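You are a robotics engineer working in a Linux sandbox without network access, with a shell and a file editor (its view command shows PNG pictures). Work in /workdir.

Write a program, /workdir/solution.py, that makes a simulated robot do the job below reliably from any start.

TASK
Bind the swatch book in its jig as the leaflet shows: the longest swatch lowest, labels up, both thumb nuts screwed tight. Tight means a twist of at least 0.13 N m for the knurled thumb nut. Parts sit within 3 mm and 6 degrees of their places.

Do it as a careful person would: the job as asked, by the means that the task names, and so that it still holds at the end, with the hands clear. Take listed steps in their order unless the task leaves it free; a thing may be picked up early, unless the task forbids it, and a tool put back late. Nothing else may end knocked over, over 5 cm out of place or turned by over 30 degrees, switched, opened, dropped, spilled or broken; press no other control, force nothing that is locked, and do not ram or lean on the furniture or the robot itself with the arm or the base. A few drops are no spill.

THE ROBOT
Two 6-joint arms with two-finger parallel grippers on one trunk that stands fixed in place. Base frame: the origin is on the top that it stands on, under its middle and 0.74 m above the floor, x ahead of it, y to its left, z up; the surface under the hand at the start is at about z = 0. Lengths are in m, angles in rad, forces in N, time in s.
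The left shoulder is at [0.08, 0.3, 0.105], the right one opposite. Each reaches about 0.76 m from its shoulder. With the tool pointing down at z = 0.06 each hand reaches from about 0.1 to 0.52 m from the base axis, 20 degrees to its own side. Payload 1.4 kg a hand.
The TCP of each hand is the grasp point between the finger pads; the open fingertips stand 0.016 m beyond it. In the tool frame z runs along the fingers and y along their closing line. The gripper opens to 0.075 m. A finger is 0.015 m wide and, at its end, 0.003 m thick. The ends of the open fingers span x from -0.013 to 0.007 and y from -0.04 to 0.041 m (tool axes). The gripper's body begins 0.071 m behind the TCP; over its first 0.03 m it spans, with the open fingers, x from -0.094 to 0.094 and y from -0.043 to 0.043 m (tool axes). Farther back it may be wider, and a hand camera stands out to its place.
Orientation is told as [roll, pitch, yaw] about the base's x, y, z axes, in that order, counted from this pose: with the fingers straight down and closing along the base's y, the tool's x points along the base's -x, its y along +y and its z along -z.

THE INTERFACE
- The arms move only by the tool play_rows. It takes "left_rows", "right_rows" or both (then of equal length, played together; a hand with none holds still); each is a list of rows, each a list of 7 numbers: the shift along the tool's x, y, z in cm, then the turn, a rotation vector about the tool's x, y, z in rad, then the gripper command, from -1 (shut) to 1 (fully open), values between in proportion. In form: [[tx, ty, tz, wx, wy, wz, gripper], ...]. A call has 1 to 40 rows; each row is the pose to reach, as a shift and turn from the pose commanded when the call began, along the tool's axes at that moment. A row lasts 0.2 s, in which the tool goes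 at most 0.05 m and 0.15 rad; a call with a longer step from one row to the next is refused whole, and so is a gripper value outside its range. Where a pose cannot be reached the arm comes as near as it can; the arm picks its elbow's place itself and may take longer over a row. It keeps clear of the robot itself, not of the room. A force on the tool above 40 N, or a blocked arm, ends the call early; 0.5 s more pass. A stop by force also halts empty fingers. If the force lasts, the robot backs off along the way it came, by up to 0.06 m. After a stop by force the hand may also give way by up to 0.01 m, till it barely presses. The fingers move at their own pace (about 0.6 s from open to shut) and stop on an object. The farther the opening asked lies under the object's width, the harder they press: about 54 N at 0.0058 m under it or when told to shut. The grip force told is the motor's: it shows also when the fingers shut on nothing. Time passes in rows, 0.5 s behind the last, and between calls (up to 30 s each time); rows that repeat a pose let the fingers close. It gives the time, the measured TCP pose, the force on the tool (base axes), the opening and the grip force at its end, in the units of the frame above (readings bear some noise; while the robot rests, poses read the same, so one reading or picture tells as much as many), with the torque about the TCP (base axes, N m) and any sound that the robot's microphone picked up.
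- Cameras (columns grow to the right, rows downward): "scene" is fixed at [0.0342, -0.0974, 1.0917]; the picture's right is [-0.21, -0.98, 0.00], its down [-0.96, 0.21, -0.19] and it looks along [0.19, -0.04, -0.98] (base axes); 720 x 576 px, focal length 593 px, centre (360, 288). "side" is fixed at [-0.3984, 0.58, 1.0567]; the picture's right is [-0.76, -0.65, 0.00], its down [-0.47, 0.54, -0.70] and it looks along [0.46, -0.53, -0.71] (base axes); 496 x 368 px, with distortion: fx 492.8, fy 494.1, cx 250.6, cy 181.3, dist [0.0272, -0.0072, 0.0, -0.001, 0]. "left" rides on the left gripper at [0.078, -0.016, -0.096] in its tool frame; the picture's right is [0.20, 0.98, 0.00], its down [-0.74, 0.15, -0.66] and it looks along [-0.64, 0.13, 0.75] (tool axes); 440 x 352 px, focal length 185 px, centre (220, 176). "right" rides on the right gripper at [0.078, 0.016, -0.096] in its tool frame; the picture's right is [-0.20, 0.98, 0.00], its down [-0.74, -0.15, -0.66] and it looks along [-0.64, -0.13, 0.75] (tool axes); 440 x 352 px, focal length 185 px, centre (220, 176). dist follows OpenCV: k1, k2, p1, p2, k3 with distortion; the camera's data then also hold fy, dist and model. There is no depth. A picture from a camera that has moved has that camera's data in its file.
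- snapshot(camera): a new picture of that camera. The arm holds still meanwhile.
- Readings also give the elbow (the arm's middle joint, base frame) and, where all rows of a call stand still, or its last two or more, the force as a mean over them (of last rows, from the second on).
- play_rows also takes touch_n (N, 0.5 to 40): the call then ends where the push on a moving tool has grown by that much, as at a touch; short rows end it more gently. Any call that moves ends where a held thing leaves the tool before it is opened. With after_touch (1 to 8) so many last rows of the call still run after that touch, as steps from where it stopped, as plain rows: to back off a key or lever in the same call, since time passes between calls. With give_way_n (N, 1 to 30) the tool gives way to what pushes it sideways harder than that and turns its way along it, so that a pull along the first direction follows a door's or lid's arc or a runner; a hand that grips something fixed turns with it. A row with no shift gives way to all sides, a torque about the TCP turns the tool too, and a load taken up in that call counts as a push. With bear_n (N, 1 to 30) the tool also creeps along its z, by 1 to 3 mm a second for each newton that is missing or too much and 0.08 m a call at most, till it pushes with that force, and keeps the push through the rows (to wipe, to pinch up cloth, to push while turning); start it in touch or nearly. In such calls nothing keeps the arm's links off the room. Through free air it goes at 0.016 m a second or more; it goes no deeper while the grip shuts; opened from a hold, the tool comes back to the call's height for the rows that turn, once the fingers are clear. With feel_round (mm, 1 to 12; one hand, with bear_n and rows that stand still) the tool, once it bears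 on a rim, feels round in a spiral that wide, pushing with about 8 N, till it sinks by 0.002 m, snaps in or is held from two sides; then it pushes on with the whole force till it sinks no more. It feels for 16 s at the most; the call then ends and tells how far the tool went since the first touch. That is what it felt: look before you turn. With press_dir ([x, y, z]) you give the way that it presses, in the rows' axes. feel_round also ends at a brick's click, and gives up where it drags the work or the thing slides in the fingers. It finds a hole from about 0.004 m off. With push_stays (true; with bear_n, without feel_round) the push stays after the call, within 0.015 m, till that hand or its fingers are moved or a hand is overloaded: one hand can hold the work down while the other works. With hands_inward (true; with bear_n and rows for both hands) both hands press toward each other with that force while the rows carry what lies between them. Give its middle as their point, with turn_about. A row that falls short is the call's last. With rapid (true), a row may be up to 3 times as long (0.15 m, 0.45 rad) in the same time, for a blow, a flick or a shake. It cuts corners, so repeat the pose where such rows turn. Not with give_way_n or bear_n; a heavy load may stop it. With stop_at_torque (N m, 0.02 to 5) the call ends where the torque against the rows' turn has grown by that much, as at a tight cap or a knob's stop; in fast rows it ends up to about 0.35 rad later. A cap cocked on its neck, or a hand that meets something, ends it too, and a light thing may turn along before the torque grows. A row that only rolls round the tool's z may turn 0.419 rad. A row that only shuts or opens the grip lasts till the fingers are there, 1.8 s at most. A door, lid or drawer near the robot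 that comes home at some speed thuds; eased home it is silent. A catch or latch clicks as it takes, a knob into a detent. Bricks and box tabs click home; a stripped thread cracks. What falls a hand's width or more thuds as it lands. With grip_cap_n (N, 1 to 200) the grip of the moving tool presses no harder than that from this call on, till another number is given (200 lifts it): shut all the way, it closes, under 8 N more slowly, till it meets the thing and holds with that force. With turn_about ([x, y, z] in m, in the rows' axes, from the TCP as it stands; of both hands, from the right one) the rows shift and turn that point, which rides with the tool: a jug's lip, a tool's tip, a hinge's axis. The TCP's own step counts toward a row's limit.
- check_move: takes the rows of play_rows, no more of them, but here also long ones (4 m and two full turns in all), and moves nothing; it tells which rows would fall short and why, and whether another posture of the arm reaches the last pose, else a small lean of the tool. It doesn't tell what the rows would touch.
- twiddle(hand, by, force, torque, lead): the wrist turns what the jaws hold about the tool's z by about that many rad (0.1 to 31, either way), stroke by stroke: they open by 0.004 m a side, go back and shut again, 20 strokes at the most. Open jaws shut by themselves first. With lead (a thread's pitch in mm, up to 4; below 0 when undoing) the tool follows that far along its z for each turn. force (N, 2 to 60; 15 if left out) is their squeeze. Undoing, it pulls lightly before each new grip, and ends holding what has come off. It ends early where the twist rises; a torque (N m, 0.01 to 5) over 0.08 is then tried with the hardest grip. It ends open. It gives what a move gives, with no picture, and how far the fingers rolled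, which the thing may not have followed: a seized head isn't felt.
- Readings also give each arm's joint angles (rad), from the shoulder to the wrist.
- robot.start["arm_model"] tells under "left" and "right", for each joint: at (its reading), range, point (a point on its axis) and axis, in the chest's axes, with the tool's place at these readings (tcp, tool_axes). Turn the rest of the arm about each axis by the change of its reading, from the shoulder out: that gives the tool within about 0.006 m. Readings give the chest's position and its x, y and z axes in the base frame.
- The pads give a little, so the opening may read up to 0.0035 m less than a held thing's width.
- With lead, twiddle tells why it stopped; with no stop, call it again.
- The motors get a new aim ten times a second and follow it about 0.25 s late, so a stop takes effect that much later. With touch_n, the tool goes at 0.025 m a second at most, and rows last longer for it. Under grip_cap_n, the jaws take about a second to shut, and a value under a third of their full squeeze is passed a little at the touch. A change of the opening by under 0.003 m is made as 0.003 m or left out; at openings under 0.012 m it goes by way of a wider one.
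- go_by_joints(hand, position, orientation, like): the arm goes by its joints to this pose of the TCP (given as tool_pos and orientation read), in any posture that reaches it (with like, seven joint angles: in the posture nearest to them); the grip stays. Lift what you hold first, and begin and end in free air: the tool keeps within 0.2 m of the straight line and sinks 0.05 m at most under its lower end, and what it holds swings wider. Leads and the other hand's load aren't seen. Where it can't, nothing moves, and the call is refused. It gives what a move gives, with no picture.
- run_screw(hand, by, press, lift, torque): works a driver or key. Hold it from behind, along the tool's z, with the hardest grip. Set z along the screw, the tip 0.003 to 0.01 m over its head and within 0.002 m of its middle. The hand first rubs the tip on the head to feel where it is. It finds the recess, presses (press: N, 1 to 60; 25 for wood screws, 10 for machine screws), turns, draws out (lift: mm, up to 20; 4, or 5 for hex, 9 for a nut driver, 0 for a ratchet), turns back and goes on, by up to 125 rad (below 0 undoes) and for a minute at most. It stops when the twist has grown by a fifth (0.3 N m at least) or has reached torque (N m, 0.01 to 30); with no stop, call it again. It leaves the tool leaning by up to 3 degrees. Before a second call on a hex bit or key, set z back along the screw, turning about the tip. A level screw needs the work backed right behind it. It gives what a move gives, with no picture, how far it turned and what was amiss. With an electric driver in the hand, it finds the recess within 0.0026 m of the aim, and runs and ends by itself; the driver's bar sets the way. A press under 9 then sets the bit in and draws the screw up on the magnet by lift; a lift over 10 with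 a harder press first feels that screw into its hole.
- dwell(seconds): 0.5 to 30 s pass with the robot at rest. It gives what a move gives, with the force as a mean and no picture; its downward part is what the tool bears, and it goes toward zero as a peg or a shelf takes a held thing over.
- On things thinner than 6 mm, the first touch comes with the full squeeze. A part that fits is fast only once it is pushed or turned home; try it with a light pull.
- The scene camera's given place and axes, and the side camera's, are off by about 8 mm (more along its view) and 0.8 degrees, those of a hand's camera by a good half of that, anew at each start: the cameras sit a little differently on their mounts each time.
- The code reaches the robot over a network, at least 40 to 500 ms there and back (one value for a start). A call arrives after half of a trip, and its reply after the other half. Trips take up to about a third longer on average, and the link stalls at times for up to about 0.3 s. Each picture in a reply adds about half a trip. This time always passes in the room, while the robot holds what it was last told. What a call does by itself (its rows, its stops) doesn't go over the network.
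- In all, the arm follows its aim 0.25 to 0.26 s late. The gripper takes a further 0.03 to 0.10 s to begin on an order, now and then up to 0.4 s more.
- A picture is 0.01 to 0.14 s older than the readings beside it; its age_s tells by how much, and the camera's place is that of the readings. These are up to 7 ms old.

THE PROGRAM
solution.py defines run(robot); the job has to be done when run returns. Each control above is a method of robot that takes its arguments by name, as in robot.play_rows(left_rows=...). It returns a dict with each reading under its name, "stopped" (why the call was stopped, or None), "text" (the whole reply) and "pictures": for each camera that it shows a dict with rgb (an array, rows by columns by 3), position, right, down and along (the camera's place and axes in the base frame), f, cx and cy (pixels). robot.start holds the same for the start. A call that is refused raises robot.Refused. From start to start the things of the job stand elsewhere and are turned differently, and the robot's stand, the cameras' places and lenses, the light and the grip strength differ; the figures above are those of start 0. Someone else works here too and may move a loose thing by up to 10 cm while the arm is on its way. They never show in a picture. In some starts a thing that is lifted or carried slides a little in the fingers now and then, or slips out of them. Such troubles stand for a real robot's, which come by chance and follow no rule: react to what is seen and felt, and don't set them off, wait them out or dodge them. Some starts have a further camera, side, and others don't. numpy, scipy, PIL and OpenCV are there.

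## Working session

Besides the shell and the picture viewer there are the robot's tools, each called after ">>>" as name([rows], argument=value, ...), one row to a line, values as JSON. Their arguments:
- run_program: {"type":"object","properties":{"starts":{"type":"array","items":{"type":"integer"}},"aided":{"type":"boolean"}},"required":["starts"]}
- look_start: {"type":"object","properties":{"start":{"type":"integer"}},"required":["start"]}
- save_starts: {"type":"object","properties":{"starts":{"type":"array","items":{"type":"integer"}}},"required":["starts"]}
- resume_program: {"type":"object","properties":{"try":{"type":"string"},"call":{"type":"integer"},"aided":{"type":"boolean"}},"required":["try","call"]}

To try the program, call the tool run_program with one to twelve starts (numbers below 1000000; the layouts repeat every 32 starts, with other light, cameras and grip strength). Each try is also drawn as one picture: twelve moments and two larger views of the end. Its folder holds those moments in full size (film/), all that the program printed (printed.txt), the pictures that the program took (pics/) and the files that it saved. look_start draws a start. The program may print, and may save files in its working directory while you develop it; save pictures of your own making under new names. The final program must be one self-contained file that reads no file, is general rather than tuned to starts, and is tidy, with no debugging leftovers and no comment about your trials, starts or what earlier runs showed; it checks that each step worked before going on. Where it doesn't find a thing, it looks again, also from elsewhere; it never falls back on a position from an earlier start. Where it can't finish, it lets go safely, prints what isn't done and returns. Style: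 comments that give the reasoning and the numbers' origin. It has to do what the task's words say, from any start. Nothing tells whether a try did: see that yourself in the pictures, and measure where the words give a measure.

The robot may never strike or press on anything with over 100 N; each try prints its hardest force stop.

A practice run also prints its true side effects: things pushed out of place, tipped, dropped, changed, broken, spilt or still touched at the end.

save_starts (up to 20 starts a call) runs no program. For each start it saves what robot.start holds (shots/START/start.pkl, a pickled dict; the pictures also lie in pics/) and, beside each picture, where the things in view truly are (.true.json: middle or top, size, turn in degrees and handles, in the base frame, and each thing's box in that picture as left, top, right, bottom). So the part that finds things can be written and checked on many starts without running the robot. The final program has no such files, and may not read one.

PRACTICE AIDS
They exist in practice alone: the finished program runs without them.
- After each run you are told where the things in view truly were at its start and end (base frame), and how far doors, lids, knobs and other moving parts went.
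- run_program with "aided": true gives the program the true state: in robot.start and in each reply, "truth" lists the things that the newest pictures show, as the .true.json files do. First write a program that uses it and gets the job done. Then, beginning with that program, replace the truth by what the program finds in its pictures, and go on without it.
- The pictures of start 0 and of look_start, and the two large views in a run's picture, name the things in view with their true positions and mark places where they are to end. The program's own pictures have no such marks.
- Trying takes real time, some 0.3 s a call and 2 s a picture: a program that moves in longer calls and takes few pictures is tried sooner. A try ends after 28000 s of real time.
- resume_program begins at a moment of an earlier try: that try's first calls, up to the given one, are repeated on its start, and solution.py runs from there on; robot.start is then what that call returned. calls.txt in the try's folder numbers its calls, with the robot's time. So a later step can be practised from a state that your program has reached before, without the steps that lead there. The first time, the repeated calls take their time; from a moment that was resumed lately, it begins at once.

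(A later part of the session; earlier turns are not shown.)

```bash
cd /workdir && wc -l src/*.py && cat src/base.py && cat src/view.py
```

```text
   253 src/arm.py
   150 src/base.py
    76 src/belief.py
    66 src/collect.py
    57 src/dev.py
   393 src/eyes.py
   802 src/job.py
   474 src/parts.py
   133 src/room.py
   129 src/view.py
  2533 total
"""Binds the swatch book: back board, swatches from long to short, header card, binding strip, two thumb nuts.

The holes leave about 1 mm of play, while the arms' readings err by several millimetres and degrees. So:
- The scene camera finds the jig and the parts, with both arms swung aside.
- A hand's camera then fits known outlines to its picture: the part as it lies, the part as it sits in the fingers,
  the jig and the posts.
- One Kalman filter takes in all these fits, and so learns the errors of the arms and cameras as the job goes on.
- Each step is checked: a grasp by the opening and a look, a placing by its depth and a look, a nut by its twist.
  After a trouble the next step is planned anew from what is seen: a part is sought again, moved aside or turned over.

Lengths are in mm and angles in rad. Poses are 4 x 4 matrices, in the base frame unless said otherwise. The sizes and
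colours of the parts, the jig and the fingers are measured from camera pictures of them.
"""
from collections import namedtuple
from contextlib import suppress
from copy import copy
from math import acos, asin, atan2, cos, hypot, pi, radians, sin

import cv2
import numpy as np
from scipy.spatial.transform import Rotation


# ---------------------------------------------------------------------------------------------- poses
def rot_x(a):
    c, s = cos(a), sin(a)
    return np.array([[1, 0, 0], [0, c, -s], [0, s, c]])


def rot_y(a):
    c, s = cos(a), sin(a)
    return np.array([[c, 0, s], [0, 1, 0], [-s, 0, c]])


def rot_z(a):
    c, s = cos(a), sin(a)
    return np.array([[c, -s, 0], [s, c, 0], [0, 0, 1]])


def rot(vector):
    return cv2.Rodrigues(np.asarray(vector, float))[0]


def rotvec(R):
    return Rotation.from_matrix(R).as_rotvec()


def pose(R=None, p=(0, 0, 0)):
    T = np.eye(4)
    if R is not None:
        T[:3, :3] = R
    T[:3, 3] = p
    return T


def flat(x, y, z, yaw=0.0):
    """A level pose."""
    return pose(rot_z(yaw), (x, y, z))


def inv(T):
    return pose(T[:3, :3].T, -T[:3, :3].T @ T[:3, 3])


def apply(T, points):
    return np.asarray(points, float) @ T[:3, :3].T + T[:3, 3]


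def moved(T, d):
    """T shifted by d[:3] and turned about its own origin by d[3:], both in the outer axes."""
    return pose(rot(d[3:]) @ T[:3, :3], T[:3, 3] + d[:3])


def raised(T, dz):
    return pose(T[:3, :3], T[:3, 3] + [0, 0, dz])


def difference(A, B):
    """The d for which moved(B, d) is A."""
    return np.r_[A[:3, 3] - B[:3, 3], rotvec(A[:3, :3] @ B[:3, :3].T)]


def yaw_of(T):
    return atan2(T[1, 0], T[0, 0])


def wrap(a):
    return (a + pi) % (2 * pi) - pi


def sigmas(xy, z, tilt, yaw):
    """Sizes for the six parts of a difference between poses."""
    return np.array([xy, xy, z, tilt, tilt, yaw])


# ---------------------------------------------------------------------------------------------- kinematics
# The tool's axes with the fingers straight down, and in the frame of the last joint.
DOWN = np.diag([-1.0, 1.0, -1.0])
FLANGE = np.array([[0, 0, 1.0], [0, 1, 0], [-1, 0, 0]])
# Lengths and ranges are those of the robot's arm_model. The joints 0 to 5 are the foot, the shoulder, the elbow and
# the wrist's pitch, yaw and roll; side is 1 for the left arm and -1 for the right. The forearm is cranked by 60 mm.
UPPER, FORE, BEND, LINK = 264.0, hypot(245, 60), atan2(60, 245), 74.0
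TCP = np.array([44.0, 0.0, 166.3])
# The elbow is kept 0.23 rad short of straight, where the robot could take up the posture with the elbow down.
LOW = np.array([-2.58, -1.536, -1.1, -1.536, -1.536, -2.059])
HIGH = np.array([2.58, 2.059, 1.483, 1.536, 1.536, 2.059])


def chain(side, q):
    """Axis and place of each joint, and the tool's pose."""
    R = rot_z(q[0])
    axes, places = [R[:, 2], R[:, 1], R[:, 1], R[:, 1]], [np.array([60.0, 300.0 * side, 105.0])]
    places.append(places[-1] + 20 * R[:, 0])
    R = R @ rot_y(q[1])
    places.append(places[-1] + UPPER * R[:, 2])
    R = R @ rot_y(q[2])
    places.append(places[-1] + R @ [245.0, 0.0, 60.0])
    R = R @ rot_y(q[3])
    places += [places[-1] + LINK * R[:, 0]] * 2
    axes.append(R[:, 2])
    R = R @ rot_z(q[4]) @ rot_x(q[5])
    axes.append(R[:, 0])
    R = R @ FLANGE
    return np.array(axes), np.array(places), pose(R, places[-1] + R @ TCP)


def forward(side, q):
    return chain(side, q)[2]


def inverse(side, T):
    """Joint angles for a tool pose, elbow up, ranges not checked; None if it is too far."""
    R = T[:3, :3]
    w = T[:3, 3] - R @ TCP - [60, 300 * side, 105]
    q0 = atan2(w[1], w[0])
    L = rot_z(-q0) @ R @ FLANGE.T
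    pitch = atan2(-L[2, 0], L[0, 0])
    r, z = hypot(w[0], w[1]) - 20 - LINK * cos(pitch), w[2] + LINK * sin(pitch)
    d = hypot(r, z)
    if not 50 < d < UPPER + FORE - 1:
        return None
    up = atan2(z, r) + acos((UPPER ** 2 + d * d - FORE ** 2) / (2 * UPPER * d))
    q1 = pi / 2 - up
    q2 = BEND - atan2(z - UPPER * sin(up), r - UPPER * cos(up)) - q1
    return np.array([q0, q1, q2, pitch - q1 - q2, asin(np.clip(L[1, 0], -1, 1)), atan2(-L[1, 2], L[1, 1])])


def margin(q):
    """How far the joints are from the ends of their ranges."""
    return -1.0 if q is None else min((q - LOW).min(), (HIGH - q).min())


# ---------------------------------------------------------------------------------------------- pictures
def tint(shares):
    """Brightness, red against green and green against blue, as logarithms of a colour's shares of the table's."""
    return (np.log(shares + 0.08) @ np.array([[1 / 3, 1, 0], [1 / 3, -1, 1], [1 / 3, 0, -1]])).astype(np.float32)


class View:
    """A picture with its camera, as an ideal pinhole. Pixels marked as hidden count neither for nor against a part."""

    def __init__(self, picture, greys):
        self.focal = np.array([picture['f'], picture.get('fy') or picture['f']])
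        self.centre = np.array([picture['cx'], picture['cy']]) - 0.5
        self.rgb = np.asarray(picture['rgb'], np.float32)
        self.hidden = np.zeros(self.rgb.shape[:2], np.uint8)
        self.K = np.array([[self.focal[0], 0, self.centre[0]], [0, self.focal[1], self.centre[1]], [0, 0, 1]])
        if np.any(picture.get('dist')):
            lens = np.array(picture['dist'], float)
            self.rgb = cv2.undistort(self.rgb, self.K, lens)
            self.hidden = (cv2.undistort(self.hidden + 255, self.K, lens) < 255).astype(np.uint8)
        self.hidden[:3] = self.hidden[-3:] = self.hidden[:, :3] = self.hidden[:, -3:] = 1
        axes = np.array([picture['right'], picture['down'], picture['along']]).T
        self.T = pose(Rotation.from_matrix(axes).as_matrix(), 1e3 * np.array(picture['position']))
        # The grey table is the white balance. It fills most of the pixels that are about as bright and as tinted as
        # it was in this camera's earlier pictures.
        greys += [] if greys else [self.table_colour()]
        pixels = self.rgb[::3, ::3].reshape(-1, 3)
        shares = pixels / np.median(greys, axis=0)
        grey = (shares.min(1) > 0.75 * shares.max(1)) & (shares.max(1) > 0.55)
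        if grey.mean() > 0.1:
            greys.append(np.median(pixels[grey], axis=0))
        table = np.median(greys, axis=0)
        self.tints, self.glare = tint(cv2.GaussianBlur(self.rgb, (0, 0), 0.6) / table), tint(255 / table)
        self.maps = {}
        self.trace = []  # dev

    def table_colour(self):
        """The commonest hue among the brighter half of the places where the table should show."""
        uv = self.pixel(apply(inv(self.T), at_height(grid(range(100, 600, 8), range(-560, 561, 8)), 0)))
        pixels = self.sample(uv[self.shows(uv)]) + 1
        pixels = pixels[pixels.sum(1) >= 0.6 * np.percentile(pixels.sum(1), 80)]
        hues = np.diff(np.log(pixels), axis=1)
        alike = np.abs(hues[::len(hues) // 200 + 1, None] - hues).max(2) < 0.04
        return np.median(pixels[alike[alike.sum(1).argmax()]], axis=0)

    def pixel(self, points):
        """Where points in the camera's frame show."""
        return points[..., :2] / np.maximum(points[..., 2:], 1.0) * self.focal + self.centre

    def shows(self, uv):
        h, w = self.hidden.shape
        return self.hidden[np.clip(uv[..., 1], 0, h - 1).astype(int), np.clip(uv[..., 0], 0, w - 1).astype(int)] == 0

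    def sample(self, uv):
        return lookup(self.rgb, uv)

    def likeness(self, colours, shade):
        """Per pixel, near 1 for one of these tints. Shade and sheen thin a colour, so strong ones get more room."""
        key = (*colours, shade)
        if key not in self.maps:
            distance = np.inf
            for mean in np.array(colours, np.float32):
                spread = np.array([shade, 0.05 + 0.17 * abs(mean[1:]).max(), 0.06 + 0.2 * abs(mean[2])], np.float32)
                distance = np.minimum(distance, (((self.tints - mean) / spread) ** 2).sum(2))
            self.maps[key] = 1 / (1 + (distance / 4) ** 2)
        return self.maps[key]

    def busy(self):
        """Per pixel, 1 within about 25 mm of a change of tint and 0 on the bare table."""
        if 'busy' not in self.maps:
            size = 2 * int(25 * self.focal[0] / max(self.T[2, 3], 100)) + 1
            window = np.ones((size, size), np.uint8)
            change = cv2.dilate(self.tints, window) - cv2.erode(self.tints, window)
            self.maps['busy'] = (change.max(2) > 0.2).astype(np.float32)
        return self.maps['busy']

    def hide(self, T, points, grow=2):
        """Marks what a convex thing at the pose T (camera frame) covers."""
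        X = apply(T, points)
        if X[:, 2].max() < 10:
            return
        # Corners behind the lens are drawn forward along the thing till they are in front of it.
        front, behind = X[X[:, 2] >= 10], X[X[:, 2] < 10]
        cuts = [a + (b - a) * (a[2] - 10) / (a[2] - b[2]) for a in front for b in behind]
        hull = cv2.convexHull(np.round(self.pixel(np.array([*front, *cuts]))).astype(np.int32))
        cv2.fillConvexPoly(self.hidden, hull, 1)
        cv2.polylines(self.hidden, [hull], True, 1, 2 * grow + 1)


def lookup(image, uv):
    """Bilinear samples of an image, for an array of places of any shape."""
    count = np.size(uv) // 2
    # OpenCV takes fewer than 32767 places to a row.
    places = np.zeros((count // 1024 + 1, 1024, 2), np.float32)
    places.reshape(-1, 2)[:count] = np.reshape(uv, (-1, 2))
    values = cv2.remap(image, places, None, cv2.INTER_LINEAR, borderMode=cv2.BORDER_REPLICATE)
    return values.reshape((-1,) + image.shape[2:])[:count].reshape(np.shape(uv)[:-1] + image.shape[2:])


def find_edges(view, uv, normal, reach):
    """Offset of the colour step next to each point, along its normal, its strength and its bright side."""
    steps = np.arange(-reach - 2.5, reach + 2.6, 0.5)
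    line = uv[:, None] + steps[:, None] * normal[:, None]
    along = normal[:, None, ::-1] * [-0.7, 0.7]
    profile = (view.sample(line - along) + view.sample(line) + view.sample(line + along)) / 3
    slope = np.linalg.norm(profile[:, 4:] - profile[:, :-4], axis=2)
    peak = (slope[:, 1:-1] >= slope[:, :-2]) & (slope[:, 1:-1] >= slope[:, 2:])
    # Among clear steps the nearest one wins, so that a stronger step further off does not capture the point.
    merit = peak * slope[:, 1:-1] / (slope[:, 1:-1] + 40) * np.exp(-0.5 * (steps[3:-3] / reach) ** 2)
    rows, best = np.arange(len(uv)), merit.argmax(1)
    strength = slope[rows, best + 1] * (merit.max(1) > 0)
    # Lenses blur in linear light, so the step's middle is found there.
    window = np.clip(best[:, None] + np.arange(-2, 9), 0, len(steps) - 1)
    light = (profile[rows[:, None], window] / 255) ** 2.2
    before, after = light[:, :2].mean(1), light[:, -2:].mean(1)
    level = (light * ((after - before) / (after + before + 0.004) ** 2)[:, None]).sum(2)
    rise = level[:, 2:] - level[:, :-2]
    rise = np.maximum(rise - 0.35 * rise.max(1, keepdims=True), 0) + 1e-12
    bright = np.tanh(4 * (after - before).sum(1) / (after + before + 0.004).sum(1))
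    return (rise * steps[window][:, 1:-1]).sum(1) / rise.sum(1), strength, bright


def nominal_mount(side):
    """A hand camera's pose in the tool's frame, as the robot's description gives it."""
    along = np.array([-0.6428, 0.1332 * side, 0.7544])
    right = np.array([along[1], -along[0], 0]) / hypot(*along[:2])
    axes = np.array([right, np.cross(along, right), along]).T
    return pose(Rotation.from_matrix(axes).as_matrix(), (78.2, -16.2 * side, -96.5))
```

```bash
cd /workdir && cat src/parts.py && cat src/belief.py
```

```text
# ---------------------------------------------------------------------------------------------- parts
# A part's frame has its origin on its underside midway between the two holes, and x towards the binding end.
HOLES = np.array([[-22.5, 0.0], [22.5, 0.0]])
# Heights: the posts over the board's underside, the jig's fences over its bed, that bed and the rests over the table.
POST_TOP, FENCE, JIG_TOP, REST_TOP = 49.6, 5.8, 10.0, 12.0
# The book's frame is the board's, which lies midway between the fences with its hole on the jig's pin.
BOOK_IN_JIG = flat(41.5, 0, JIG_TOP)
# Colours are lists of tints. Brass needs three: in shade, in light and near a glint.
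WHITE, NAVY, WOOD = [(0.2, 0.01, 0.0)], [(-0.66, -0.03, -0.24)], [(-0.08, 0.19, 0.29)]
BRASS = [(-0.58, 0.25, 0.97), (-0.15, 0.13, 0.75), (0.2, 0.0, 0.47)]


def box_rim(x0, x1, half, step):
    """Points round a rectangle, each with its outward normal: x, y, nx, ny."""
    corners = np.array([[x0, -half], [x1, -half], [x1, half], [x0, half], [x0, -half]], float)
    return np.vstack([line_rim(a, b, step) for a, b in zip(corners, corners[1:])])


def line_rim(a, b, step):
    length = np.linalg.norm(b - a)
    way = (b - a) / length
    at = np.linspace(2.5, length - 2.5, max(int(length / step), 3))
    return np.c_[a + at[:, None] * way, np.tile([way[1], -way[0]], (len(at), 1))]


def circle_rim(x, y, radius, count):
    a = np.arange(count) * 2 * pi / count
    return np.c_[x + radius * np.cos(a), y + radius * np.sin(a), np.cos(a), np.sin(a)]


def at_height(xy, z):
    return np.c_[np.asarray(xy, float)[:, :2], np.broadcast_to(z, len(xy))]


def grid(xs, ys):
    return np.array([(x, y) for x in xs for y in ys], float)


class Part:
    """A flat part with two holes. Subclasses change the outline and the marks."""

    # Whether its ends can be told apart from afar, the turns at which the hand may take it, and which parts of its
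    # pose are estimated.
    two_ended, turns, freedom = True, (0, pi), np.ones(6)
    # The angle by which a part that lies the wrong way up has to be tipped before it topples.
    tip = 0.0

    def __init__(self, name, x0, x1, width, thick, colours, shade=0.28):
        self.name, self.x0, self.x1, self.half, self.thick = name, x0, x1, width / 2, thick
        self.upright, self.widths = self, (width,)
        self.colours, self.shade = colours, shade
        # A part as grey as the table is told from it by its edges and holes alone.
        self.pale = colours[0][0] > -0.5 and np.abs(colours[0][1:]).max() < 0.1
        self.rim = box_rim(x0, x1, self.half, 4.0)
        self.bores, self.rings = [circle_rim(x, y, 3.6, 16) for x, y in HOLES], []
        self.face = grid(np.linspace(x0 + 20, x1 - 5, 8), np.array([-0.6, -0.3, 0.3, 0.6]) * self.half)
        self.spots = HOLES
        self.marks, self.print = [], None
        # Where along it the pads may go, best first, and how far the fingertips reach under it.
        self.grips, self.reach_below = (0, -12, -30, -50), 1.5
        # The points that have to come to their places.
        self.guides = at_height(HOLES, 0)
        self.end_for_end = flat(x0 + x1, 0, 0, pi)

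    def __eq__(self, other):
        """A part stays the same part whichever way up it lies."""
        return isinstance(other, Part) and self.name == other.name

    def __hash__(self):
        return hash(self.name)

    def face_down(self):
        """The card on its face. Taken by one end and stood on the other, it topples from 3 degrees past upright."""
        card = copy(self)
        card.tip, card.marks, card.grips = radians(98), [], (self.x0 + 6, self.x1 - 6) + self.grips
        return card

    def covers(self, T, points, room):
        """Which of the points lie over or under the part at the pose T."""
        x, y, _ = apply(inv(T), points).T
        return (x > self.x0 - room) & (x < self.x1 + room) & (np.abs(y) < self.half + room)

    def bears(self, T, other, U):
        """Whether most of another part, at the pose U, lies over this one at the pose T."""
        return self.covers(T, apply(U, at_height(other.face, 0)), 0).mean() > 0.4

    def corners(self, top=None):
        xy = grid((self.x0, self.x1), (-self.half, self.half))
        return np.vstack([at_height(xy, 0), at_height(xy, top or self.thick)])

    def hulls(self):
        return [self.corners()]

    def probes(self, poses, gap):
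        """Points just inside the rim, just outside it, and on the face: where the colours are read."""
        rim = self.rim[::max(len(self.rim) // 36, 1)]
        step = gap * rim[:, 2:]
        return [at_height(xy, self.thick) for xy in (rim[:, :2] - step, rim[:, :2] + step, self.face)]

    def outline(self, eye):
        """Edge points, their directions and, where a side wall shows, the wall's upper edge."""
        def facing(rim):
            sight = eye[:2] - rim[:, :2]
            return (sight * rim[:, 2:]).sum(1) / np.hypot(*sight.T)

        # Seen at a slant a hole is a lens between its near upper and its far lower rim; its corners are left out.
        walled = np.vstack([self.rim] + [(bore * [1, 1, -1, -1])[np.abs(facing(bore)) > 0.5] for bore in self.bores])
        rim = np.vstack([walled] + self.rings)
        upper = at_height(rim, self.thick)
        points = upper.copy()
        points[:len(walled)][facing(walled) > 0, 2] = 0
        return points, np.c_[-rim[:, 3], rim[:, 2], np.zeros(len(rim))], upper


class Swatch(Part):
    """A sample card with a white label at its free end."""

    def __init__(self, name, length, colour, shade=0.28):
        super().__init__(name + ' swatch', 35.5 - length, 35.5, 54, 4, [colour], shade)
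        self.marks = [(at_height(grid((self.x0 + 4, self.x0 + 10), (-20, -12, -4)), 4), WHITE)]
        # Points on the label, the way from there to the plain face, and the share of them that has to stand out.
        self.print = grid(self.x0 + np.arange(4.5, 8), np.arange(-20, -1)), (10, 0), 0.5


class Header(Part):
    """The printed card over the swatches. Only its print tells which way round it lies."""

    two_ended = False

    def __init__(self):
        super().__init__('header card', -35.5, 35.5, 56, 3, NAVY)
        self.grips = (0, -12, 12)
        self.face = np.vstack([grid(np.linspace(-12, 12, 5), (-6, 0, 6)), grid((-31, 31), np.linspace(-22, 22, 5))])
        # Of its two lines of print only the one at -y is long enough to reach these ends.
        self.print, self.print_ends = [(grid(xs, (-21, -19, -17)), (0, 9), 0.3)
                                       for xs in (range(-18, 19), (-24.5, -23.5, 24, 25))]


class Strip(Part):
    """The metal bar under the nuts. It mirrors what is over it, so its brightness counts for little."""

    two_ended = False

    def __init__(self):
        super().__init__('binding strip', -34, 34, 18, 4, [(-0.1, 0.02, 0.0)], 0.5)
        self.grips = (0,)
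        self.face = grid(np.linspace(-15, 15, 6), (-4, 0, 4))

    def by_ends(self):
        """The strip as it is taken where there is no room at its sides, such as between the ribs of its rest."""
        strip = copy(self)
        strip.turns, strip.widths = (pi / 2, -pi / 2), (self.x1 - self.x0,)
        return strip


class Posts(Part):
    """The board's brass posts, whose tips stay in sight when the swatches hide the board."""

    def __init__(self, foot):
        super().__init__('back board', -25, 25, 5, POST_TOP, BRASS)
        self.foot = foot

    def outline(self, eye):
        """Both sides of each post, 5 mm thick, and the far rim of its chamfered tip."""
        points, ways = [], []
        for x, y in HOLES:
            away = atan2(y - eye[1], x - eye[0])
            for a in (away + pi / 2, away - pi / 2):
                for z in np.linspace(self.foot + 3, POST_TOP - 1.5, 6):
                    points.append((x + 2.5 * cos(a), y + 2.5 * sin(a), z))
                    ways.append((0, 0, 1))
            for a in away + np.linspace(-0.7, 0.7, 4):
                points.append((x + 1.9 * cos(a), y + 1.9 * sin(a), POST_TOP))
                ways.append((-sin(a), cos(a), 0))
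        return np.array(points), np.array(ways, float), np.array(points)


class Board(Part):
    """The back board with its two posts. Its one hole goes over the jig's pin."""

    def __init__(self):
        super().__init__('back board', -142.5, 59.5, 60, 3.6, NAVY)
        self.spots = np.array([[49.5, 0.0]])
        self.bores = [circle_rim(*self.spots[0], 4.0, 16)]
        self.marks = [(at_height(HOLES, 46), BRASS)]
        self.grips, self.reach_below = (-40, -20, -60, -5, -78), 1.2
        self.guides = at_height(grid((-130, 49.5), (0,)), 0)

    def hulls(self):
        post = np.array([(x, y, z) for x, y in grid((-3, 3), (-3, 3)) for z in (0, POST_TOP)])
        return [self.corners()] + [post + foot for foot in at_height(HOLES, 0)]

    def outline(self, eye):
        return [np.vstack(both) for both in zip(super().outline(eye), Posts(self.thick).outline(eye))]


class Nut(Part):
    """A knurled cap nut that stands on its bore. Its frame has its origin on its axis."""

    # No picture tells how it is turned, and hardly how it is tilted, so these angles are kept fixed.
    two_ended, turns, freedom = False, np.arange(12) * pi / 6, np.repeat((1, 0.001), 3)

    def __init__(self, name):
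        # Under the hand its bright top mirrors the black gripper and turns brown.
        super().__init__(name, -9.85, 9.85, 19.7, 13, BRASS + [(-1.2, 0.24, 0.9), (-1.7, 0.25, 0.78)], 0.3)
        self.rim, self.bores, self.spots = circle_rim(0, 0, 9.85, 28), [], np.zeros((0, 2))
        self.face = np.vstack([circle_rim(0, 0, 5.5, 8)[:, :2], [[0, 0]]])
        self.grips, self.reach_below, self.guides = (0,), -4.0, np.zeros((1, 3))

    def face_down(self):
        """The nut with its bore up. By its proportions it topples on to its side from 57 degrees."""
        nut = copy(self)
        nut.tip = radians(72)
        return nut

    def glinting(self, glare):
        """The nut as it looks from where its top mirrors a lamp: from pale yellow to the camera's brightest white."""
        nut = copy(self)
        nut.colours, nut.shade, nut.pale = list(map(tuple, np.linspace(glare, BRASS[2], 3))), 0.1, True
        return nut

    def probes(self, poses, gap):
        # It is nearly as tall as it is wide: its outline runs along the near lower rim and the far upper one.
        eyes = -np.einsum('nji,nj->ni', poses[:, :3, :2], poses[:, :3, 3])
        up = np.sign(self.half - eyes @ self.rim[:, 2:].T)[..., None] * [0, 0, 1]
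        # Its knurled wall is dark, so the inner points keep well away from the outline.
        return [at_height(self.rim[:, 2:] * (self.half + step), self.thick / 2) + up * (self.thick / 2 + step)
                for step in (-min(1.8 * gap, 5.5), gap / 2 + 1.5)] + [at_height(self.face, self.thick / 2)]

    def outline(self, eye):
        points, ways, _ = super().outline(eye)
        # Both rims are chamfered.
        points[:, 2] = np.clip(points[:, 2], 0.7, self.thick - 0.7)
        return points, ways, points


class NutOnSide(Part):
    """A nut that lies on its knurl, with its bore towards x. It topples on to that face from 33 degrees."""

    two_ended, turns, freedom, tip = False, np.arange(4) * pi / 2, np.array([1, 1, 1, 0.001, 0.001, 1]), radians(60)

    def __init__(self, nut):
        super().__init__(nut.name, -nut.thick / 2, nut.thick / 2, 2 * nut.half, 2 * nut.half, nut.colours, nut.shade)
        self.upright, self.widths, self.face, self.spots = nut, (2 * nut.half, nut.thick), nut.face, nut.spots
        self.grips, self.reach_below, self.guides = (0,), -5.0, nut.guides

    def probes(self, poses, gap):
        return [points + [0, 0, self.half - self.x1] for points in self.upright.probes(poses, gap)]

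    def outline(self, eye):
        """The outline is two lines along the knurl, and the rims where just one of face and knurl is in sight."""
        middle, radial = np.array([0, 0, self.half]), at_height(circle_rim(0, 0, 1, 20), 0)[:, [2, 0, 1]]
        sight = eye - middle
        knurl = radial @ sight > self.half
        rims = np.vstack([self.half * radial[knurl != (end * sight[0] > self.x1)] + [(self.x1 - 0.7) * end, 0, 0]
                          for end in (1, -1)])
        angles = atan2(sight[2], sight[1]) + np.array([-1, 1]) * acos(min(self.half / hypot(*sight[1:]), 1))
        lines = [(x, self.half * cos(a), self.half * sin(a)) for a in angles for x in np.linspace(-4.5, 4.5, 5)]
        points = np.vstack([rims, lines]) + middle
        return points, np.vstack([np.cross([1, 0, 0], rims) / self.half, np.tile([1, 0, 0], (len(lines), 1))]), points


class Jig(Part):
    """The wooden jig, with a round mark at each corner. Its origin is under its middle, and x is towards the pin."""

    two_ended = False

    def __init__(self):
        super().__init__('jig', -120.65, 120.65, 103.3, JIG_TOP, WOOD)
        self.spots = grid((-111.1, 111.1), (-45.2, 45.2))
        self.bores, self.rings = [], [circle_rim(x, y, 4.2, 12) for x, y in self.spots]
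        self.face = grid(np.linspace(-100, 100, 12), (-44, 44))


class Leaflet(Part):
    """An A3 sheet on a slant. Its frame has its origin on the middle of its lower edge, and x up the sheet."""

    two_ended = False
    SLANT = pose(rot_y(-radians(59.2)), (0, 0, 2))

    def __init__(self):
        super().__init__('leaflet', 0, 297, 420, 0.5, WHITE)
        self.bores, self.spots = [], np.zeros((0, 2))
        self.face = self.rim[:, :2] - 4 * self.rim[:, 2:]


class Fingers:
    """The outline of the two fingers in the tool's frame."""

    # x, distance outwards from the pad, z: from the far foot of the pad over the tip to the back of the finger.
    LINE = np.array([[-44.6, 1.6, -29.8], [-6.1, -0.4, 13.6], [6.6, 0.1, 15.8],
                     [6.6, 3.0, 14.4], [6.9, 7.5, -12.2], [7.0, 21.4, -45.8]])
    HULL = np.vstack([LINE, [[-70, 0, -58], [8, -0.5, -60], [8, 25, -54], [8, 23, -75]]])

    def __init__(self, opening):
        self.opening = opening

    def both(self, points):
        return [points * [1, side, 1] + [0, side * self.opening / 2, 0] for side in (1, -1)]

    def outline(self, eye=None):
        points, ways = [], []
        for line, side in zip(self.both(self.LINE), (1, -1)):
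            for a, b, count in zip(line, line[1:], (14, 3, 1, 6, 12)):
                points.append(a + np.linspace(0, 1, count + 2)[1:-1, None] * (b - a))
                ways.append(np.tile(side * (b - a) / np.linalg.norm(b - a), (count, 1)))
        return np.vstack(points), np.vstack(ways), np.vstack(points)


# In the leaflet's order, each with its length and its tint.
SWATCHES = [Swatch('black', 172, (-0.87, 0.02, -0.04)), Swatch('blue', 160, (-0.42, -0.26, -0.52)),
            Swatch('green', 148, (-0.58, -0.53, 0.35)), Swatch('red', 136, (-0.58, 0.94, -0.1)),
            Swatch('orange', 124, (-0.35, 0.53, 0.6)), Swatch('yellow', 112, (-0.25, 0.14, 0.97)),
            Swatch('pink', 100, (0.02, 0.35, -0.16)), Swatch('white', 88, WHITE[0], 0.2)]
BOARD, POSTS, HEADER, STRIP, JIG, LEAFLET = Board(), Posts(0), Header(), Strip(), Jig(), Leaflet()
NUTS = [Nut('first thumb nut'), Nut('second thumb nut')]
STACK = SWATCHES + [HEADER, STRIP]
# Strong colours are found first and then left out, so that they can't be taken for the dull ones.
SEARCH_ORDER = SWATCHES[1:7] + [BOARD, SWATCHES[0], SWATCHES[7], HEADER, STRIP] + NUTS


# ---------------------------------------------------------------------------------------------- finding
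def score(view, part, poses, gap=3.0):
    """How well the part fits the picture at each pose (camera frame): 0 to 1.

    The rim tells most, then the face's colour, then holes and marks. What is out of sight gets a middling value."""
    def seen(points):
        x, y, z = np.moveaxis(points, -1, 0).astype(np.float32)
        u, v, depth = (row[:, :1] * x + row[:, 1:2] * y + row[:, 2:3] * z + row[:, 3:] for row in projection)
        uv = cv2.merge([u / np.maximum(depth, 1), v / np.maximum(depth, 1)])
        return uv, cv2.remap(view.hidden, uv, None, cv2.INTER_NEAREST, borderValue=1) == 0

    def contrast(a, b):
        d = cv2.transform(np.square(lookup(view.tints, a) - lookup(view.tints, b)), np.ones((1, 3)))
        return d / (d + 0.1 ** 2)

    def mean(values, ok, doubt, unseen):
        return ((values * ok).sum(1) + doubt * unseen) / (ok.sum(1) + doubt)

    projection = np.einsum('ij,njk->ink', view.K, poses[:, :3]).astype(np.float32)
    like = view.likeness(part.colours, part.shade)
    (inner, ok_inner), (outer, ok_outer), (face, ok_face) = map(seen, part.probes(poses, gap))
    edge = lookup(like, inner) * contrast(inner, outer)
    if not part.pale:
        edge *= 1 - 0.7 * lookup(like, outer)
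    total = 0.55 * mean(edge, ok_inner & ok_outer, 0.15 * edge.shape[1], 0.2)
    total += 0.25 * mean(lookup(like, face), ok_face, 1, 0.2)
    weight = 0.8
    if len(part.spots):
        spot, ok_spot = seen(at_height(part.spots, part.thick))
        beside = [contrast(spot, seen(at_height(part.spots + way, part.thick))[0])
                  for way in ([-7, 0], [0, -6], [0, 6])]
        share = 0.35 if part.pale else 0.15
        total += share * mean(np.min(beside, axis=0), ok_spot, 0.2, 0.4)
        weight += share
    for points, colour in part.marks:
        mark, ok_mark = seen(points)
        total += 0.12 * mean(lookup(view.likeness(colour, 0.45), mark), ok_mark, 0.2, 0.4)
        weight += 0.12
    return total / weight


def shaken(poses, steps):
    """Poses moved by steps along and about their own axes."""
    D = np.tile(np.eye(4), (len(steps), 1, 1))
    D[:, :3, :3] = Rotation.from_rotvec(steps[:, 3:]).as_matrix()
    D[:, :3, 3] = steps[:, :3]
    return poses @ D


def climb(view, part, poses, spread, rounds=12, tries=40):
    """Improves each pose by ever smaller random steps; returns scores and poses, best first."""
    rng = np.random.default_rng(0)
    for k in range(rounds):
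        steps = rng.normal(size=(len(poses), tries, 6)) * spread * 0.8 ** k
        steps *= rng.uniform(0.2, 1, (len(poses), tries, 1))
        steps[:, 0] = 0
        trial = shaken(np.repeat(poses, tries, 0), steps.reshape(-1, 6))
        scores = score(view, part, trial, 4.0 if k < rounds // 3 else 2.5).reshape(len(poses), tries)
        poses = trial[scores.argmax(1) + tries * np.arange(len(poses))]
    order = np.argsort(-scores.max(1))
    return scores.max(1)[order], poses[order]


def search(view, camera, part, z, around=None):
    """Looks for a part lying at about height z, all over the table or within 130 mm of a place.

    Gives (score, pose in the base frame) for the best places, best first."""
    step = 4.0 if part.half < 12 else 7.0
    if around is None:
        middles = grid(np.arange(-40, 760, step), np.arange(-800, 800, step))
    else:
        middles = grid(np.arange(-130, 131, step), np.arange(-130, 131, step))
        middles = middles[np.hypot(*middles.T) <= 130] + around[:2]
    to_camera = inv(camera)
    # A place is worth a try if the colour there is right, or if it is out of sight and the rest may show.
    ring = middles[:, None] + circle_rim(0, 0, 0.5 * part.half, 6)[:, :2]
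    uv = view.pixel(apply(to_camera, np.dstack([ring, np.full(ring.shape[:2], z + part.thick)])))
    ok = view.shows(uv)
    keep = (np.where(ok, lookup(view.likeness(part.colours, part.shade), uv), 0.5 * (around is not None)).mean(1) > 0.3)
    if part.pale:
        keep &= np.where(ok, lookup(view.busy(), uv), 1).mean(1) > 0.5
    middles = middles[keep]
    yaws = [0.0] if part in NUTS else np.arange(0, pi, min(0.26, 16 / (part.x1 - part.x0)))
    ends = (0, pi) if part.two_ended else (0,)
    if not len(middles):
        return []
    from_middle = flat(-(part.x0 + part.x1) / 2, 0, 0)
    scores, turns = np.zeros(len(middles)), np.zeros(len(middles))
    for yaw in yaws:
        for first in range(0, len(middles), 4000):
            some = slice(first, first + 4000)
            poses = np.tile(flat(0, 0, z, yaw), (len(middles[some]), 1, 1))
            poses[:, :2, 3] = middles[some]
            trial = score(view, part, to_camera @ poses @ from_middle, step * 0.7)
            turns[some] = np.where(trial > scores[some], yaw, turns[some])
            scores[some] = np.maximum(trial, scores[some])
    starts = []
    while len(starts) < 14 * len(ends) and scores.max() > 0.1:
        k = scores.argmax()
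        starts += [to_camera @ flat(*middles[k], z, turns[k] + end) @ from_middle for end in ends]
        scores[np.hypot(*(middles - middles[k]).T) < 1.6 * step] = 0
    if not starts:
        return []
    scores, poses = climb(view, part, np.array(starts), sigmas(5, 0, 0, 0.1) * part.freedom)
    return [(s, camera @ T) for s, T in zip(scores, poses)]


class Fit:
    """Moves the pose T (camera frame) till the shape's outline lies on the picture's edges.

    It holds the pose, the information H and the gradient g that the edges give there, and how well they agree."""

    def __init__(self, view, shape, T, prior, covariance, reaches=(4, 3, 2, 1.5)):
        self.agree = 0.0
        # A seventh unknown is how far blur and sharpening shift every edge to its bright side: about 0.2 px.
        stiffness = np.pad(np.linalg.inv(covariance), (0, 1))
        bias = 0.0
        for reach in reaches:
            points, ways, upper = shape.outline(inv(T)[:3, 3])
            X = apply(T, points)
            uv = view.pixel(X)
            ok = view.shows(uv) & (X[:, 2] > 20)
            if ok.sum() < 10:
                return
            points, uv = points[ok], uv[ok]
            tangent = view.pixel(X[ok] + 0.1 * ways[ok] @ T[:3, :3].T) - uv
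            normal = tangent[:, ::-1] * [-1, 1] / (np.linalg.norm(tangent, axis=1, keepdims=True) + 1e-9)
            offset, strength, bright = find_edges(view, uv, normal, reach)
            # A side wall a pixel or two wide blurs into the edge, and a faint edge is noisy.
            wall = np.abs(((view.pixel(apply(T, upper[ok])) - uv) * normal).sum(1))
            sigma = np.sqrt(0.25 ** 2 + (0.5 * np.minimum(wall, 2)) ** 2 + (5 / (strength + 1e-3)) ** 2)
            found = uv + offset[:, None] * normal
            for _ in range(3):
                X = apply(T, points)
                miss = ((view.pixel(X) - found) * normal).sum(1) + bias * bright
                pull = normal * view.focal / X[:, 2:]
                pull = np.c_[pull, -(pull * X[:, :2]).sum(1) / X[:, 2]]
                J = np.c_[pull, np.cross(X - T[:3, 3], pull), bright]
                weight = 1 / sigma ** 2 / (1 + (miss / (sigma * reach / 1.5)) ** 2) ** 2
                H, g = J.T @ (J * weight[:, None]), -J.T @ (weight * miss)
                H[6, 6] += 0.2 ** -2
                g[6] -= bias * 0.2 ** -2
                step = np.linalg.solve(H + stiffness, g + stiffness @ np.r_[difference(prior, T), 0])
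                T, bias, g = moved(T, step[:6]), bias + step[6], g - H @ step
        coupling = H[6, :6] / H[6, 6]
        self.T, self.H, self.g = T, H[:6, :6] - np.outer(coupling, H[6, :6]), g[:6] - coupling * g[6]
        # Edges along and across the part are counted apart: a card slid lengthwise still fits its long sides.
        good = (np.abs(miss) < 0.4 + 1.2 * np.minimum(sigma, 1)) & (strength > 8)
        shares = np.c_[ways[ok, 1] ** 2, 1 - ways[ok, 1] ** 2]
        self.agree = ((good @ shares + 3 * good.mean()) / (shares.sum(0) + 3)).min()
        view.trace.append((shape, view.pixel(apply(T, points)), good, miss, bias, points))  # dev


# ---------------------------------------------------------------------------------------------- estimation
class Belief:
    """One Kalman filter over all that is uncertain: the arms' errors, the cameras' places and the parts' poses.

    Entries are poses (errors as in moved) or plain vectors. As they share one covariance, a close look at one
    part also corrects the arm, the scene camera and every part that only the scene camera has seen."""

    def __init__(self):
        self.mean, self.place, self.P = {}, {}, np.zeros((0, 0))

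    def __getitem__(self, name):
        return self.mean[name]

    def restart(self, name, mean, sigma):
        """Sets an entry anew, and forgets how it went with the others."""
        if name not in self.place:
            self.place[name] = np.arange(len(self.P), len(self.P) + len(sigma))
            self.P = np.pad(self.P, (0, len(sigma)))
        self.mean[name] = mean
        self.loosen(name, sigma, 0.0)

    def loosen(self, name, sigma, keep=1.0):
        """Keeps a share of an entry's error, and adds a new one of this size."""
        at = self.place[name]
        self.P[at] *= np.reshape(keep, (-1, 1))
        self.P[:, at] *= keep
        self.P[at, at] += np.square(sigma)

    @staticmethod
    def _changed(mean, error):
        return moved(mean, error) if mean.ndim == 2 else mean + error

    def _slope(self, predict, names):
        """The predicted pose, its derivative by the named entries, and their places in the covariance."""
        value, columns = predict(), []
        for name in names:
            mean = self.mean[name]
            for step in 1e-4 * np.eye(len(self.place[name])):
                self.mean[name] = self._changed(mean, step)
                other = predict()
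                turn = other[:3, :3] @ value[:3, :3].T
                columns.append([*(other[:3, 3] - value[:3, 3]), *((turn - turn.T)[[2, 0, 1], [1, 2, 0]] / 2)])
            self.mean[name] = mean
        return value, np.array(columns).T / 1e-4, np.concatenate([self.place[name] for name in names])

    def spread(self, predict, names):
        """The pose that predict() makes of the named entries, and its covariance."""
        value, J, at = self._slope(predict, names)
        return value, J @ self.P[np.ix_(at, at)] @ J.T

    def learn(self, predict, names, fit, gate=35):
        """Takes in that predict() was measured by the fit, unless its chi squared is beyond the gate.

        With six degrees of freedom, chance passes 35 a few times in a million, and 16 once in seventy."""
        noise = np.linalg.inv(fit.H + np.diag(sigmas(300, 300, 3, 3) ** -2.0))
        # Neighbouring edge points share their errors, so the fit is trusted less than it claims.
        seen, extra, noise = fit.T, noise @ fit.g, 2 * noise + np.diag(sigmas(0.12, 0.2, 0.002, 0.0015) ** 2)
        before, error = dict(self.mean), np.zeros(len(self.P))
        for _ in range(3):
            value, J, at = self._slope(predict, names)
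            innovation = difference(seen, value) + extra + J @ error[at]
            inverse_s = np.linalg.inv(J @ self.P[np.ix_(at, at)] @ J.T + noise)
            gain = self.P[:, at] @ J.T @ inverse_s
            error = gain @ innovation
            self.mean = {name: self._changed(mean, error[self.place[name]]) for name, mean in before.items()}
            if np.abs(extra - innovation)[3:].max() < 0.015:
                break
        self.surprise = innovation @ inverse_s @ innovation  # dev
        if innovation @ inverse_s @ innovation > gate:
            self.mean = before
            return False
        self.P -= gain @ J @ self.P[at]
        self.P = (self.P + self.P.T) / 2
        return True
```

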